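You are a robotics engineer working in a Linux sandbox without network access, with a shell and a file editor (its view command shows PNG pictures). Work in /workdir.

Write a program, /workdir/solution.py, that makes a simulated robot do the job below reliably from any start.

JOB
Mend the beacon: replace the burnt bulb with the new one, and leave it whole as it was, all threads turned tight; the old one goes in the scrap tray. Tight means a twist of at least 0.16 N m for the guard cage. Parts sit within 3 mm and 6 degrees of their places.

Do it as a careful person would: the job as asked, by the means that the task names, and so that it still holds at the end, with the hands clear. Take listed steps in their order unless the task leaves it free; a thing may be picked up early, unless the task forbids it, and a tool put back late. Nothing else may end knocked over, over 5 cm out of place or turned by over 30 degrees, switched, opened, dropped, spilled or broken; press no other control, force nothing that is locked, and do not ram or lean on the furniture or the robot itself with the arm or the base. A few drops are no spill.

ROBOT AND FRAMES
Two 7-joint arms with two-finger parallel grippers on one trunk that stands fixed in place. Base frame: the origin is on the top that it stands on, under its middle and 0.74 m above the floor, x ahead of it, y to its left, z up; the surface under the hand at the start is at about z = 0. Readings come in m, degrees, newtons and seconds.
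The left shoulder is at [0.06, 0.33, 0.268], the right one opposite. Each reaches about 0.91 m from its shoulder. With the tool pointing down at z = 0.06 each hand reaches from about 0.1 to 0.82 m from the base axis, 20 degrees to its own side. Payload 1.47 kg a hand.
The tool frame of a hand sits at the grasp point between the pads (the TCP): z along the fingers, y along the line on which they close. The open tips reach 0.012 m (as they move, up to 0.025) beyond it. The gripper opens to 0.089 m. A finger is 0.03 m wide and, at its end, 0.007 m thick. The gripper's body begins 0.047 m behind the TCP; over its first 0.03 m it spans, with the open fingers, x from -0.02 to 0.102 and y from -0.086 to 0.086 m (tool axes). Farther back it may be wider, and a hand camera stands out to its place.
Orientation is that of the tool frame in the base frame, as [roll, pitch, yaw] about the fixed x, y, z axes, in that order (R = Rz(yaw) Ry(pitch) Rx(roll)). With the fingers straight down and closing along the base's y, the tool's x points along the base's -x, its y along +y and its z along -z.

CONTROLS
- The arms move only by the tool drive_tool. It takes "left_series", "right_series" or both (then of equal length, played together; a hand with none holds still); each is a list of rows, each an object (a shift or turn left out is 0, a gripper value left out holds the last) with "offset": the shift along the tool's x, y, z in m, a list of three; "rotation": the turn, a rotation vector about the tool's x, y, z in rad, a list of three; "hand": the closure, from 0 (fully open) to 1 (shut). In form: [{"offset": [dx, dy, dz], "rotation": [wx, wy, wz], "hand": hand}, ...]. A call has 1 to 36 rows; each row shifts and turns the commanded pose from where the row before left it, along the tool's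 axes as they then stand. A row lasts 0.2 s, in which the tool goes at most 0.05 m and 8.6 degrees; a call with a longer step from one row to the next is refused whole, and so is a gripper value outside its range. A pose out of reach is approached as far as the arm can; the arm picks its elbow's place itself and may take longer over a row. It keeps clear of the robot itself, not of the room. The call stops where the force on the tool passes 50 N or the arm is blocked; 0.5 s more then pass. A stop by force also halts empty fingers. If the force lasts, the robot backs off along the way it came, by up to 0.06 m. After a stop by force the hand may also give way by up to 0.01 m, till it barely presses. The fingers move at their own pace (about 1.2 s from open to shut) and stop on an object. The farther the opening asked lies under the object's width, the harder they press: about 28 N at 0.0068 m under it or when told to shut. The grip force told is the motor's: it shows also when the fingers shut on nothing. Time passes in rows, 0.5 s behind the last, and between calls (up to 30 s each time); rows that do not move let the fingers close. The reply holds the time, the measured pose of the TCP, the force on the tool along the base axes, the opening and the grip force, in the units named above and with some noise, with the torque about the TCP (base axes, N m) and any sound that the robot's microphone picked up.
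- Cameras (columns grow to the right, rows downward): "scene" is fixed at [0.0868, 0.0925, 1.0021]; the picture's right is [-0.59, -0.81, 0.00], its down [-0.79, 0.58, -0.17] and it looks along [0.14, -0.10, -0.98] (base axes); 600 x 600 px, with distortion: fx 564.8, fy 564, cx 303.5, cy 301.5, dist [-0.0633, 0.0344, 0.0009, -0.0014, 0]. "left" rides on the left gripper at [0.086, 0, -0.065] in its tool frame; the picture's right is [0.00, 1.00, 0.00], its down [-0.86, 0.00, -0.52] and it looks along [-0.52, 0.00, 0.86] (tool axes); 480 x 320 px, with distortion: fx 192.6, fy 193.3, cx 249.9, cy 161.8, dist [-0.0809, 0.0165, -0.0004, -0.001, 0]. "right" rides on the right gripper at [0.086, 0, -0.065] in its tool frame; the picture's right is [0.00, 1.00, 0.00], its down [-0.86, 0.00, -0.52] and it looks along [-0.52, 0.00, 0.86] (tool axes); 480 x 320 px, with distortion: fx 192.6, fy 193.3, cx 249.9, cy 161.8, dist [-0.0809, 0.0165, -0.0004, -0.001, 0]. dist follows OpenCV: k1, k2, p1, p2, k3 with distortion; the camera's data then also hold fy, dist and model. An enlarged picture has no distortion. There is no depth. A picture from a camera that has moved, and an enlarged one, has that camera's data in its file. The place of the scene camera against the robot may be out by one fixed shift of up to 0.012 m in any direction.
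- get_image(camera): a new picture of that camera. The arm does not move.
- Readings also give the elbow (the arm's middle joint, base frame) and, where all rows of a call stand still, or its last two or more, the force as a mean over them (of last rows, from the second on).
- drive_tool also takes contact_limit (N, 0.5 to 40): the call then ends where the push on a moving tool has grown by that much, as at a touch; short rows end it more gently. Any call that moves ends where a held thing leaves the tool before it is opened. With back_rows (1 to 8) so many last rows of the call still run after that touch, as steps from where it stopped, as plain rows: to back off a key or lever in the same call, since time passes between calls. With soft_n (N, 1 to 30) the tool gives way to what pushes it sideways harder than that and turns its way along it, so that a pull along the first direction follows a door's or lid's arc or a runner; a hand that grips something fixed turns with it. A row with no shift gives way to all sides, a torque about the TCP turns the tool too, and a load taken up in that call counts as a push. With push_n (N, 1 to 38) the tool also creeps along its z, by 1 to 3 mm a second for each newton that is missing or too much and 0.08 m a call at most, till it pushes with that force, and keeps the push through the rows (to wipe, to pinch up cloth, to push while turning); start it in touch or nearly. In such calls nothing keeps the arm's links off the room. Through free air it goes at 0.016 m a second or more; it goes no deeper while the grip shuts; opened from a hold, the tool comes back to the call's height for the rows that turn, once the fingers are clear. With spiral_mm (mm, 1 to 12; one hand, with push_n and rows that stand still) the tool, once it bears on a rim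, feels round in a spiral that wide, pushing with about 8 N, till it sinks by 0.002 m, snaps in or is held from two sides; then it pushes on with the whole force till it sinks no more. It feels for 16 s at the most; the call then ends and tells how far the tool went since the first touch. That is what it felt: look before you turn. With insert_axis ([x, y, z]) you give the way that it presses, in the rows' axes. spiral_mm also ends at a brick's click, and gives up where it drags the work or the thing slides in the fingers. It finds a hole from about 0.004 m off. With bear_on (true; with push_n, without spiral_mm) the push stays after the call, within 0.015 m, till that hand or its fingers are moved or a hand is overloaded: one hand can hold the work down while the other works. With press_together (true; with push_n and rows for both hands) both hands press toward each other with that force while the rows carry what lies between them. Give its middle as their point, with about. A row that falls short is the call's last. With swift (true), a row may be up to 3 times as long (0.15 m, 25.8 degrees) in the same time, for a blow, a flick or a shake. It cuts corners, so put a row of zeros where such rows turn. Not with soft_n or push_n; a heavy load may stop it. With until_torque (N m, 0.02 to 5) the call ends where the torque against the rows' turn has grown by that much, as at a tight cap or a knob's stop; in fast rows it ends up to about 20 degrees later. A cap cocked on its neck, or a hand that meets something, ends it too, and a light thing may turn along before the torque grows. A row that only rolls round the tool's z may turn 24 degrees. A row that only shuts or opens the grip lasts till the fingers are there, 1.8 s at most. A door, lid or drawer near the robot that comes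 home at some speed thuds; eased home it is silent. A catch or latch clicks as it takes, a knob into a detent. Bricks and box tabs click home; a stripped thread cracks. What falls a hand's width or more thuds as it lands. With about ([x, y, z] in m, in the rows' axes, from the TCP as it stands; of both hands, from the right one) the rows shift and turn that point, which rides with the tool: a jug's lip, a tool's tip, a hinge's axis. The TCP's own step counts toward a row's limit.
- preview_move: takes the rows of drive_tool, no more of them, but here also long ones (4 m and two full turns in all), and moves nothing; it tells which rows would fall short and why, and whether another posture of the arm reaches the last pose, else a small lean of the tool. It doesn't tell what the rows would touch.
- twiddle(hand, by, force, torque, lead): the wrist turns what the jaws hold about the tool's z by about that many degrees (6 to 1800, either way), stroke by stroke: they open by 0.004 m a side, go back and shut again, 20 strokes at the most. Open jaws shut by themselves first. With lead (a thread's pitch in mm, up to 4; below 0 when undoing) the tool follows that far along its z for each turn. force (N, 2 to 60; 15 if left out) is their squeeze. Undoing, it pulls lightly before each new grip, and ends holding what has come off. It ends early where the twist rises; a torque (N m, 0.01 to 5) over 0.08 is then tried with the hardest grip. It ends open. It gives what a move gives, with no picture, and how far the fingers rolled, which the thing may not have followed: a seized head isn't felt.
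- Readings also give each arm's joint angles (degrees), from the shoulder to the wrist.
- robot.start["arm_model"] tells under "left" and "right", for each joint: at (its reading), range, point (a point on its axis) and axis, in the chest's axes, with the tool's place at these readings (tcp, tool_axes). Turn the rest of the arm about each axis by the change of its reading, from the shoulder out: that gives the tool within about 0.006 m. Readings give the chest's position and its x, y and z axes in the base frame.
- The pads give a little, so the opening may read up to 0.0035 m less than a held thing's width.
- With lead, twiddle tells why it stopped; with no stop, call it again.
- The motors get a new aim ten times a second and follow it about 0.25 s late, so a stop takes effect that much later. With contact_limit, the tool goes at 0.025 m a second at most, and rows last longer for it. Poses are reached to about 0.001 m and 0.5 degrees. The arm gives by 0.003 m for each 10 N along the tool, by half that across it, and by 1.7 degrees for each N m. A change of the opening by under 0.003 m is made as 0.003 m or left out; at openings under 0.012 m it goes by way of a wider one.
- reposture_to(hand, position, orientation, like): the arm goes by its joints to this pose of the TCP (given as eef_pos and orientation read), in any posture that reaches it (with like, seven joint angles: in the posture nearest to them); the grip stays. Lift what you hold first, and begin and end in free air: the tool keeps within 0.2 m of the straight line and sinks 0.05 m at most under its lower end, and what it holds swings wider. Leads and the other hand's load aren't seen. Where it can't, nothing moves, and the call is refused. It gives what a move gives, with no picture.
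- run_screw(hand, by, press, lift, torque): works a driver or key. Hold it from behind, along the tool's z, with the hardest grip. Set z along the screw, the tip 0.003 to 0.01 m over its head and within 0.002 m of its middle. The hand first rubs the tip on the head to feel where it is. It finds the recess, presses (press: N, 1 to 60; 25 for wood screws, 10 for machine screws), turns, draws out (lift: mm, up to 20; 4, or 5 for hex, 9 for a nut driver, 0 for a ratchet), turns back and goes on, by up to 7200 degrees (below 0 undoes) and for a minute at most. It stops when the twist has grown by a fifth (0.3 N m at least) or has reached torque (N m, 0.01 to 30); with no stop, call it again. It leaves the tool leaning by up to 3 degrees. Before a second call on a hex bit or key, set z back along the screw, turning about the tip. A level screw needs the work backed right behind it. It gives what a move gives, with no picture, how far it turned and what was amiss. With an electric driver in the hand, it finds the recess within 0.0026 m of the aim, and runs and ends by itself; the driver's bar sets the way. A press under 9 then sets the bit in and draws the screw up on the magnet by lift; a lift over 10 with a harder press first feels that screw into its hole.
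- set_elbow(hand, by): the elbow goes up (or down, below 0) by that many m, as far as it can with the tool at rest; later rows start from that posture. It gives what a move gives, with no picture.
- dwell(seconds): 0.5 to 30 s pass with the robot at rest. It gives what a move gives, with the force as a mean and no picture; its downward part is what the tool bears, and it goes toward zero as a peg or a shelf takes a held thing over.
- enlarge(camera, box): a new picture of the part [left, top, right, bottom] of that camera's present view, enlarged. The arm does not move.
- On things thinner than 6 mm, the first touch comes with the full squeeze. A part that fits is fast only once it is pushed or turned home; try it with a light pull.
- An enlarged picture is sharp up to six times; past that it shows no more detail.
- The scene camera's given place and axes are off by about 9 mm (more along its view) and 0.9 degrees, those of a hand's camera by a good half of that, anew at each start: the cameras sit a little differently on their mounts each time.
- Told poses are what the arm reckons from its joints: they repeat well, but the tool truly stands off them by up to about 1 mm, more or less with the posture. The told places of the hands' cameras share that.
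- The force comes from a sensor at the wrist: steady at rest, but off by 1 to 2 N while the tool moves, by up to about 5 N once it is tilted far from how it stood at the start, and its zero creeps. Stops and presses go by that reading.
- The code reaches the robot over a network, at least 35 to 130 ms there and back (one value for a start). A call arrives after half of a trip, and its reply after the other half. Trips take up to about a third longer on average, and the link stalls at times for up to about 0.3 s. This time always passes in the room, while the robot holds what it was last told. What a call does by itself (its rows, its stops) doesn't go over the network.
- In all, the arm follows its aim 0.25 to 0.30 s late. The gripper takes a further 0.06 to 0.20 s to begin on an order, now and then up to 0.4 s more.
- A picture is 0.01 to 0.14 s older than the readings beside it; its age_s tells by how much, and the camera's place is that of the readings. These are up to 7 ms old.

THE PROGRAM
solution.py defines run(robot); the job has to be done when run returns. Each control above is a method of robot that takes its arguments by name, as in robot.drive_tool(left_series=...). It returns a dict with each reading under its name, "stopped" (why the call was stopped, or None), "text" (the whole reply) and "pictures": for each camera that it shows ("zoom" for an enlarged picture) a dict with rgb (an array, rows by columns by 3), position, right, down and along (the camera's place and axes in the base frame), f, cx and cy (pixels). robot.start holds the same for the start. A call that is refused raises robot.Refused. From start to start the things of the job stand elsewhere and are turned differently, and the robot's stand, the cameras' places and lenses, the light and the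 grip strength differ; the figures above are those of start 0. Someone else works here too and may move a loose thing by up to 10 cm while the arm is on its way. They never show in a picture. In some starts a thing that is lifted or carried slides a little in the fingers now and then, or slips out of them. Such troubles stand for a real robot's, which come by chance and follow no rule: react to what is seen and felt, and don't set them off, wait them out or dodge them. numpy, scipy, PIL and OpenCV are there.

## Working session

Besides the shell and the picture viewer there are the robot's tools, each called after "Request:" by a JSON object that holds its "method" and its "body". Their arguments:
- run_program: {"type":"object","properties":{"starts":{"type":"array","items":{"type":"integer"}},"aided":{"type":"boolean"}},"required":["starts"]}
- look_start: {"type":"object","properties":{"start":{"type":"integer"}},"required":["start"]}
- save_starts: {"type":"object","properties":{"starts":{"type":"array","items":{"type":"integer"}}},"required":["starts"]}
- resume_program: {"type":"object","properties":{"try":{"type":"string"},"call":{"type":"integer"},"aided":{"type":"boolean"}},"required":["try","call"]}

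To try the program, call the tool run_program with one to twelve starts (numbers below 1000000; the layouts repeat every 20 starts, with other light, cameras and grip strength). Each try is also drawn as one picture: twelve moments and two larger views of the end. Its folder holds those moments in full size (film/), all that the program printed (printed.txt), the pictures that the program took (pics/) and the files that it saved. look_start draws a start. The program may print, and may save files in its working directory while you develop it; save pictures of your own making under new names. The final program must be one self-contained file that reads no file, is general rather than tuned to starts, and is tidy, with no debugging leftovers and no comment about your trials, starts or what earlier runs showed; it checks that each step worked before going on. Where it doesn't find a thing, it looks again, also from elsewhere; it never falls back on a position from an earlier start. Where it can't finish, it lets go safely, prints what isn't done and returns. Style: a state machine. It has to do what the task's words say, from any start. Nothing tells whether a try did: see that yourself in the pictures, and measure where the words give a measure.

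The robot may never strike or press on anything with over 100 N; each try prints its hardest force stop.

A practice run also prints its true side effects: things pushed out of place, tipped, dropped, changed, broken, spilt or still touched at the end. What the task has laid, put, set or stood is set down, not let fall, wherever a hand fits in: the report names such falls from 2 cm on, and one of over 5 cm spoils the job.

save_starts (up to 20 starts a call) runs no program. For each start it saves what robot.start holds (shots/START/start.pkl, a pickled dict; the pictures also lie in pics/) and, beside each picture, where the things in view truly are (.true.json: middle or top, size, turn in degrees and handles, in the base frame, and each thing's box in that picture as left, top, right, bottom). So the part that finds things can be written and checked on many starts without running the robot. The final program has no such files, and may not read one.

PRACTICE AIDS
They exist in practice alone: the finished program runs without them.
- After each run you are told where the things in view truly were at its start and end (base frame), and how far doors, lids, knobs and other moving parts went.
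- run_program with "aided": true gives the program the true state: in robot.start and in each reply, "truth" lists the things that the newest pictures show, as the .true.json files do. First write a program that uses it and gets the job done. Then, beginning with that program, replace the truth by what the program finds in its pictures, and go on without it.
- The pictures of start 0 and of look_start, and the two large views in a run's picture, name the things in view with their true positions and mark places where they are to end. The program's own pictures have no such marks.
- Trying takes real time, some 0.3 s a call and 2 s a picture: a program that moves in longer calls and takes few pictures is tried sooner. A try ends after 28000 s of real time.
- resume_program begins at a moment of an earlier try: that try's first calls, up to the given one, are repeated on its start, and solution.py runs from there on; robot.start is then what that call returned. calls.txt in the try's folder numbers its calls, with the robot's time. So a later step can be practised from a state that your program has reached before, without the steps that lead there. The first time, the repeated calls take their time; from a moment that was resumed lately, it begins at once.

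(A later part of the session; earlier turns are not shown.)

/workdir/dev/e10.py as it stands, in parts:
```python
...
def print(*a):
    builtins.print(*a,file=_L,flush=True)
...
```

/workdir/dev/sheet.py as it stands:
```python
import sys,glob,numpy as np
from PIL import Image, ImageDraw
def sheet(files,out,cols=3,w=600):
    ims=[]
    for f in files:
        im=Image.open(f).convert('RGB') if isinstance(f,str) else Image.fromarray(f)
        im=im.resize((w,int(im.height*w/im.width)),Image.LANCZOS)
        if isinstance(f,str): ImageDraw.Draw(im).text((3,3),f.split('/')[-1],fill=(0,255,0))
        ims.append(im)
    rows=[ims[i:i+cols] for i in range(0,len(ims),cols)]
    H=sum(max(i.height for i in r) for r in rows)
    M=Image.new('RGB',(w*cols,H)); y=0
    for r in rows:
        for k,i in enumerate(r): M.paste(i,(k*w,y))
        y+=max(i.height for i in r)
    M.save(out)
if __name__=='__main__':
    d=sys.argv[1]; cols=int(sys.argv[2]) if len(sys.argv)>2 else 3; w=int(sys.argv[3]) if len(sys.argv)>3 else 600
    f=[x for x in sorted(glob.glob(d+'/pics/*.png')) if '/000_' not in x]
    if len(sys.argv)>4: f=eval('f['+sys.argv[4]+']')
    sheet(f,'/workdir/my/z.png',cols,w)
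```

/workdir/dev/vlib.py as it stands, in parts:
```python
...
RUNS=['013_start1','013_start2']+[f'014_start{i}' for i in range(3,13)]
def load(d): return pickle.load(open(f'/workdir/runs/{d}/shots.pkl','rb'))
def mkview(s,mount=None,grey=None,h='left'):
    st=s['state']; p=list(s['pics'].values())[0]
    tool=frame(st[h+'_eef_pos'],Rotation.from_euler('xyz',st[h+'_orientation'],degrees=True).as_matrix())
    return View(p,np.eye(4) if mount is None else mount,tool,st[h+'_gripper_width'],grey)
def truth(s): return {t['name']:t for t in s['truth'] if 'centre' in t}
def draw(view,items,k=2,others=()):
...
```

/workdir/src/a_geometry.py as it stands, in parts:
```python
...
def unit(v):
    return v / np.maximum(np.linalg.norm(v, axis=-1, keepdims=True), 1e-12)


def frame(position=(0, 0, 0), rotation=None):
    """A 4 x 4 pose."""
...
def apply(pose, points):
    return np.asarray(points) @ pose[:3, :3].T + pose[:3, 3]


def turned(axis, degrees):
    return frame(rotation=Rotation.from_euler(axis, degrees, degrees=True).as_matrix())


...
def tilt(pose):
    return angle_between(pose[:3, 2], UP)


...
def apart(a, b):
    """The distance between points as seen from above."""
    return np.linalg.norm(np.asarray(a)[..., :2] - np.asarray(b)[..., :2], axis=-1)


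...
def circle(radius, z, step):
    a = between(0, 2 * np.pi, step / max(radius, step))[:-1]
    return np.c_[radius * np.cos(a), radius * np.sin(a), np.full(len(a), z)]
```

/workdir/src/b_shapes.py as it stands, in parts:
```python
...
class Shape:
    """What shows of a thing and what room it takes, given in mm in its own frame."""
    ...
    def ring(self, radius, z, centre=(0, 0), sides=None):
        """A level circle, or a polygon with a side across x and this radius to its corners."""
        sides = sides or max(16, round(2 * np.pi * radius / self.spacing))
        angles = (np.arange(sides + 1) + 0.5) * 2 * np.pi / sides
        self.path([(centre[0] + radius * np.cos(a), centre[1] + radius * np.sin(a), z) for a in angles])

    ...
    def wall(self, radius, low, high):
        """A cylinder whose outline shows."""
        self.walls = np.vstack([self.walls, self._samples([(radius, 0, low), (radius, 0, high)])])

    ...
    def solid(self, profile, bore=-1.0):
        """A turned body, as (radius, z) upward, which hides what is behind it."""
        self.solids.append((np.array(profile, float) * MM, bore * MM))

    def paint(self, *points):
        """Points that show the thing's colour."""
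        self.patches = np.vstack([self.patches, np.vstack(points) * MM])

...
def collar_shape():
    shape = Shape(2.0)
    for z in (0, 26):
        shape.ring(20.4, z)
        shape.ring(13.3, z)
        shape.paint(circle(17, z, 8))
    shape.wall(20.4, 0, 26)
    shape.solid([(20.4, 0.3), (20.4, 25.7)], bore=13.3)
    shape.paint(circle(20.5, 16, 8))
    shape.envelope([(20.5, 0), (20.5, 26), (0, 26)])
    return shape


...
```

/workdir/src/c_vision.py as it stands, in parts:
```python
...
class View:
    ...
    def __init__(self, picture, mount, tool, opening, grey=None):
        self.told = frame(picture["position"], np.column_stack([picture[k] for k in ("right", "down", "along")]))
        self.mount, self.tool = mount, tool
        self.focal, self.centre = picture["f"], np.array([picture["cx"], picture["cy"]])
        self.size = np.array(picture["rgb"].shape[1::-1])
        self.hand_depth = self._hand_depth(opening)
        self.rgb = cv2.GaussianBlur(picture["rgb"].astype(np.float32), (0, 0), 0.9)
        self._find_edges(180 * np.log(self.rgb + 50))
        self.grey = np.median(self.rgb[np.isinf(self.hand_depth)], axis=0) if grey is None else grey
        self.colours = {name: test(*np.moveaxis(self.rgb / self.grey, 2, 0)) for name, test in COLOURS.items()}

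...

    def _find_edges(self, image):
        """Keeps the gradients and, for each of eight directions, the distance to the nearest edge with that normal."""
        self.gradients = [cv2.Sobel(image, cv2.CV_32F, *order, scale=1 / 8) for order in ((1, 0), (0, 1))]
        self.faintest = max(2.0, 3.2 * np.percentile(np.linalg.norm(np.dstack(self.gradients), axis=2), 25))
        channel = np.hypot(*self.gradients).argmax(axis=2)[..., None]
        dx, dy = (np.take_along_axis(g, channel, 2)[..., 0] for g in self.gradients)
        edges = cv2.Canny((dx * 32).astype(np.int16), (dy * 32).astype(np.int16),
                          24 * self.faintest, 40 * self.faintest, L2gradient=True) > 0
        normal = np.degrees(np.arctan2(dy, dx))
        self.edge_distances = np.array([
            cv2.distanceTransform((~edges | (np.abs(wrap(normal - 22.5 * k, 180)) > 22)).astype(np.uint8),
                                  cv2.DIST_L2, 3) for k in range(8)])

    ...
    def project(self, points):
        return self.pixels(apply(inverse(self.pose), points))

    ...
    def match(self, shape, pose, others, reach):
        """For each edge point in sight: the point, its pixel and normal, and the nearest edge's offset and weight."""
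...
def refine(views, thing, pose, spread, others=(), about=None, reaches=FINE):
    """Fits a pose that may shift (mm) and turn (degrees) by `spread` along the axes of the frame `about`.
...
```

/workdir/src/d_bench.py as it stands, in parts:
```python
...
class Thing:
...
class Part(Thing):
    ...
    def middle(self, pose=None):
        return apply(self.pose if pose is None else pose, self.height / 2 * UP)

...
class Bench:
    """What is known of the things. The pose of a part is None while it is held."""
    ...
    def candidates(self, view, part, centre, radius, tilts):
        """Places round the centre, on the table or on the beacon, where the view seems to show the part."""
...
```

View /workdir/my/z.png

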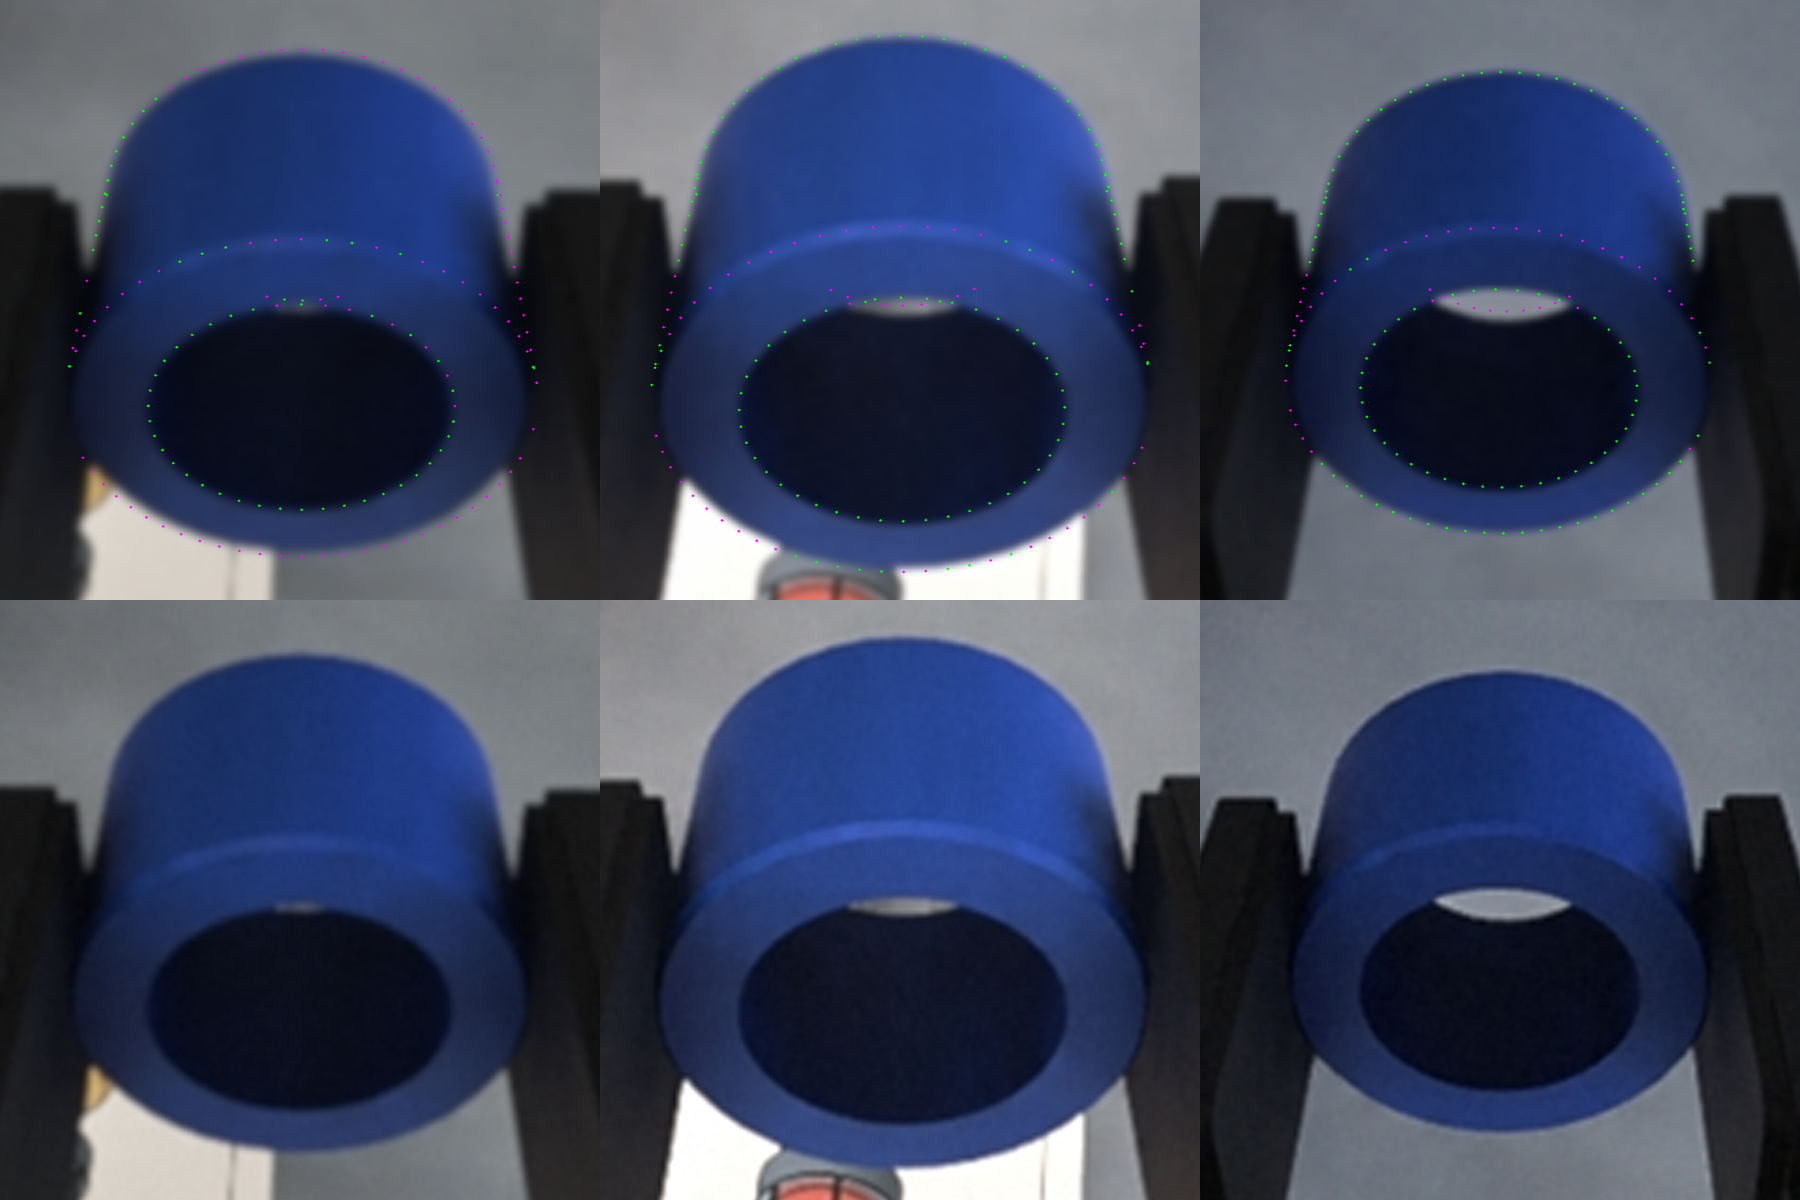

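```bash
cd /workdir/src; python3 - <<'E'
p='c_vision.py'; s=open(p).read()
s=s.replace('''        self._find_edges(180 * np.log(self.rgb + 50))
''','''        self._find_edges(self.rgb, 180 / (cv2.GaussianBlur(self.rgb, (0, 0), 10) + 50))
''')
s=s.replace('''    def _find_edges(self, image):''','''    def _find_edges(self, image, gain=1):''')
s=s.replace("[cv2.Sobel(image, cv2.CV_32F","[gain * cv2.Sobel(image, cv2.CV_32F")
open(p,'w').write(s)
E
cd ../dev; python3 t4.py | cut -c1-130 | awk 'NR%2==0'; cat > t8.py <<'E'
from vlib import *
cal=pickle.load(open('cal.pkl','rb')); b=Bench(); p=b.collar; obs=[]
for r in RUNS:
    S=load(r); grey,M,P,TP,LP=cal[r]
    for s in S:
        w=s['tag'].split(' ',1)
        if w[-1]!='holding collar' or w[1] not in truth(s) or w[0]=='onbase': continue
        v=mkview(s,M,grey); t=truth(s)[w[1]]; Q=frame(np.array(t['centre'])-[0,0,0.013])
        if apart(Q[:3,3],v.tool[:3,3])>0.003: continue
        held=w[0] in('lifted','carried')
        if held: Q=frame(v.tool[:3,3]-[0,0,0.037])
        obs.append([v,Q,held])
def mk(d):
    s=Shape(2.0); s.ring(d[0],26); s.ring(d[1],26); s.ring(d[2],0.4); s.ring(d[3],0); s.wall(d[4],1,25); s.solid([(20.2,0.6),(20.2,25.4)],bore=13.8); return s
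d=np.array([20,13.3,20.2,14,20.4])
for it in range(5):
    sh=mk(d); res={}
    for o in obs:
        v,Q,held=o; q,R=refine([v],Thing('',sh,None),Q,(0.4,0.4,0.4 if held else 0.2,0.1,0.1,3)); res.setdefault('d%d'%held,[]).append([*(R[:3,3]-Q[:3,3])*1000,q])
        pts,px,n,off,w=v.match(sh,R,(),3); r=np.hypot(*pts[:,:2].T)*1000; z=pts[:,2]*1000
        rad=pts*[1,1,0]; sl=((v.project(apply(R,pts+unit(rad)*1e-4))-px)*n).sum(1)/0.1
        for k,m in enumerate([(z>25.9)&(r>17),(z>25.9)&(r<17),(z<.5)&(r>17),(z<.5)&(r<17),(z>.5)&(z<25.9)]):
            m=m&(w>0)&(abs(sl)>0.7); res.setdefault(k,[]).extend(off[m]/sl[m])
    d+=[np.median(res[k]) for k in range(5)]; print(d,np.mean(res['d0'],0),np.mean(res['d1'],0))
E
python3 t8.py
```

```text
      cal 4 0.83 [ 0.04 -0.1   0.15] [-0.01  0.02 -0.08] [0.14 0.11] times 7.0 4.1 1.6
      cal 4 0.83 [-0.15  0.02  0.06] [ 0.02  0.07 -0.14] [0.07 0.13] times 6.1 3.2 1.7
      cal 4 0.80 [-0.22 -0.   -0.03] [-0.03  0.09 -0.13] [-0.12  0.07] times 3.7 2.1 1.2
      cal 4 0.86 [ 0.09  0.07 -0.14] [-0.01 -0.04  0.11] [-0.05  0.04] times 5.5 2.8 1.2
      cal 4 0.78 [ 0.52 -0.11  0.01] [-0.04 -0.19  0.39] [-0.08  0.12] times 3.9 2.6 1.3
      cal 4 0.81 [ 0.68 -0.21 -0.19] [-0.09 -0.23  0.43] [-0.1  -0.05] times 4.6 2.5 1.2
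      cal 4 0.78 [-0.48 -0.06  0.  ] [-0.02  0.18 -0.22] [-0.04 -0.04] times 5.7 2.9 1.3
      cal 4 0.81 [ 0.4  -0.28 -0.14] [-0.09 -0.13  0.27] [-0.15 -0.04] times 3.9 2.3 1.3
      cal 4 0.82 [-0.24 -0.01 -0.04] [-0.    0.07 -0.09] [-0.13  0.05] times 5.5 4.1 1.3
      cal 4 0.73 [ 0.31  0.83 -0.95] [ 0.4  -0.05  0.03] [0.19 0.24] times 5.9 3.4 2.2
      cal 4 0.75 [-0.04 -0.29 -0.26] [-0.09  0.02 -0.03] [-0.15  0.08] times 8.5 4.2 1.3
      cal 4 0.87 [-0.34 -0.18  0.02] [-0.04  0.09 -0.07] [0.01 0.01] times 7.1 3.5 1.7
[19.81 13.39 20.44 14.47 20.33] [-0.04  0.01  0.02  0.82] [-0.07  0.09 -0.05  0.75]
[19.73 13.39 20.52 14.43 20.34] [0.08 0.01 0.02 0.84] [-0.01  0.11 -0.04  0.87]
[19.71 13.39 20.54 14.39 20.35] [0.12 0.01 0.03 0.83] [ 0.    0.12 -0.02  0.87]
[19.71 13.38 20.55 14.36 20.35] [0.13 0.01 0.03 0.82] [ 0.01  0.12 -0.02  0.88]
[19.71 13.38 20.55 14.37 20.35] [0.13 0.01 0.03 0.82] [ 0.01  0.12 -0.01  0.88]
```

```bash
cd /workdir/src; python3 - <<'E'
p='b_shapes.py'; s=open(p).read()
s=s.replace('''    for z in (0, 26):
        shape.ring(20.4, z)
        shape.ring(13.3, z)
        shape.paint(circle(17, z, 8))
    shape.wall(20.4, 0, 26)
    shape.solid([(20.4, 0.3), (20.4, 25.7)], bore=13.3)
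    shape.paint(circle(20.5, 16, 8))
''','''    for radius, z in ((20.5, 0.4), (14.4, 0), (19.7, 26), (13.4, 26)):
        shape.ring(radius, z)
    shape.wall(20.4, 1, 25)
    shape.solid([(20.2, 0.6), (20.2, 25.4)], bore=13.6)
    shape.paint(circle(17, 0, 8), circle(20.5, 16, 8), circle(17, 26, 8))
''')
open(p,'w').write(s)
E
cd ../dev; python3 t6.py | cut -c1-170; cat > t9.py <<'E'
from vlib import *
cal=pickle.load(open('cal.pkl','rb')); ims=[]
def tp(t,p): return frame([*t['centre'][:2],t['centre'][2]-p.height/2])@turned('z',t['yaw'])
for r,n in (('014_start5','bulb'),('014_start9','guard cage'),('014_start10','guard cage'),('014_start12','beacon dome'),('014_start8','guard cage'),('014_start4','holding collar')):
    S=load(r); grey,M,P,TP,LP=cal[r]; b=Bench(); b.beacon.pose,b.tray.pose,b.leaflet.pose=P,TP,LP
    N={'guard cage':b.cage,'beacon dome':b.dome,'holding collar':b.collar,'bulb':b.bulb,'burnt bulb':b.burnt}; K={}
    for s in S: K.update(truth(s))
    for m,q in N.items(): q.pose=tp(K[m],q) if m in K and m!=n else None
    p=N[n]; v=mkview([s for s in S if s['tag']=='lost' and 'left' in s['pics']][-1],M,grey); t0=time.time()
    c=np.array(K[n]['centre'])
    C=b.candidates(v,p,c+[0.03,0.04,0],0.15,[0,p.lying])
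    print(r,n,K[n]['tilt'],[(round(q,2),((p.middle(Q)-c)*1000).round(),round(tilt(Q))) for q,Q in C],round(time.time()-t0,1))
    ims.append(draw(v,[(p.shape,Q) for q,Q in C[:1]]))
sheet(ims,'/workdir/my/z.png',2,900)
E
python3 t9.py
```

```text
('beacon dome', 'held') 30 q [0.73 0.81] col 1.0 d [-0.28 -0.12 -0.15] [0.51 0.49 0.35] tilt [0.06 1.29] t 0.5
('beacon dome', 'onbase') 16 q [0.81 0.88] col 1.0 d [-0.29  0.01 -0.56] [0.64 0.48 0.06] tilt [0.07 0.2 ] t 0.1
('beacon dome', 'table') 16 q [0.8  0.88] col 1.0 d [-0.44  0.32 -0.39] [0.58 0.69 0.22] tilt [0.41 0.96] t 0.1
('bulb', 'held') 17 q [0.59 0.69] col 0.45 d [ 0.45 -0.12  0.2 ] [0.64 0.44 0.63] tilt [0.08 1.48] t 1.1
('bulb', 'onbase') 8 q [0.8  0.84] col 1.0 d [-0.04  0.14  0.03] [0.46 0.52 0.1 ] tilt [0.16 0.28] t 0.4
('bulb', 'table') 9 q [0.74 0.79] col 1.0 d [ 0.55 -0.07 -0.2 ] [0.56 0.38 0.12] tilt [0.3  0.35] t 0.4
('burnt bulb', 'held') 18 q [0.54 0.6 ] col 1.0 d [ 0.42 -0.21  0.21] [0.75 0.33 0.59] tilt [0.07 1.11] t 1.1
('burnt bulb', 'onbase') 9 q [0.74 0.76] col 1.0 d [0.31 0.01 0.06] [0.45 0.52 0.04] tilt [0.26 0.33] t 0.5
('burnt bulb', 'table') 9 q [0.73 0.76] col 1.0 d [ 0.56 -0.04 -0.44] [0.93 0.57 0.15] tilt [0.14 0.22] t 0.2
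('guard cage', 'held') 33 q [0.67 0.73] col 1.0 d [-0.14 -0.    0.19] [0.6  0.4  0.38] tilt [0.25 0.38] t 1.6
('guard cage', 'onbase') 5 q [0.65 0.72] col 1.0 d [-0.05 -0.11  0.04] [0.18 0.55 0.09] tilt [0.04 0.15] t 0.7
('guard cage', 'table') 16 q [0.71 0.74] col 1.0 d [-0.58  0.06 -0.02] [0.58 0.47 0.18] tilt [0.21 0.35] t 0.4
('holding collar', 'held') 32 q [0.82 0.89] col 1.0 d [-0.23 -0.06  0.15] [0.57 0.35 0.51] tilt [0.02 0.35] t 0.4
('holding collar', 'onbase') 16 q [0.82 0.88] col 1.0 d [ 0.05 -0.05 -0.48] [0.57 0.49 0.07] tilt [0.05 0.14] t 0.1
('holding collar', 'table') 17 q [0.8  0.86] col 1.0 d [-0.11  0.04 -0.06] [0.57 0.48 0.16] tilt [0.42 0.66] t 0.1
014_start5 bulb 97 [(np.float64(0.35), array([ 7., 16.,  1.]), 95), (np.float64(0.35), array([ 7., 11.,  0.]), 95), (np.float64(0.34), array([ 1., 19., -0.]), 97)] 4.9
014_start9 guard cage 96 [(np.float64(0.49), array([-1.,  0.,  5.]), 96), (np.float64(0.49), array([-1.,  0.,  5.]), 96), (np.float64(0.32), array([ 7., 13., 18.]), 0)] 10.1
014_start10 guard cage 0 [(np.float64(0.53), array([ 6., -4.,  2.]), 19), (np.float64(0.52), array([ 43., -48., -64.]), 2), (np.float64(0.49), array([ 5.,  0., -7.]), 0)] 11.4
014_start12 beacon dome 0 [(np.float64(0.74), array([  1.,  10., -11.]), 90), (np.float64(0.69), array([  9.,  -1., -11.]), 90), (np.float64(0.45), array([ 60., -80., -57.]), 0)] 1.8
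014_start8 guard cage 0 [(np.float64(0.49), array([ 2., -5., -1.]), 1), (np.float64(0.47), array([ 2., -5., -1.]), 1), (np.float64(0.33), array([ 22.,  11., -13.]), 97)] 8.6
014_start4 holding collar 0 [(np.float64(0.43), array([ -6., -29.,  -0.]), 1)] 0.6
```

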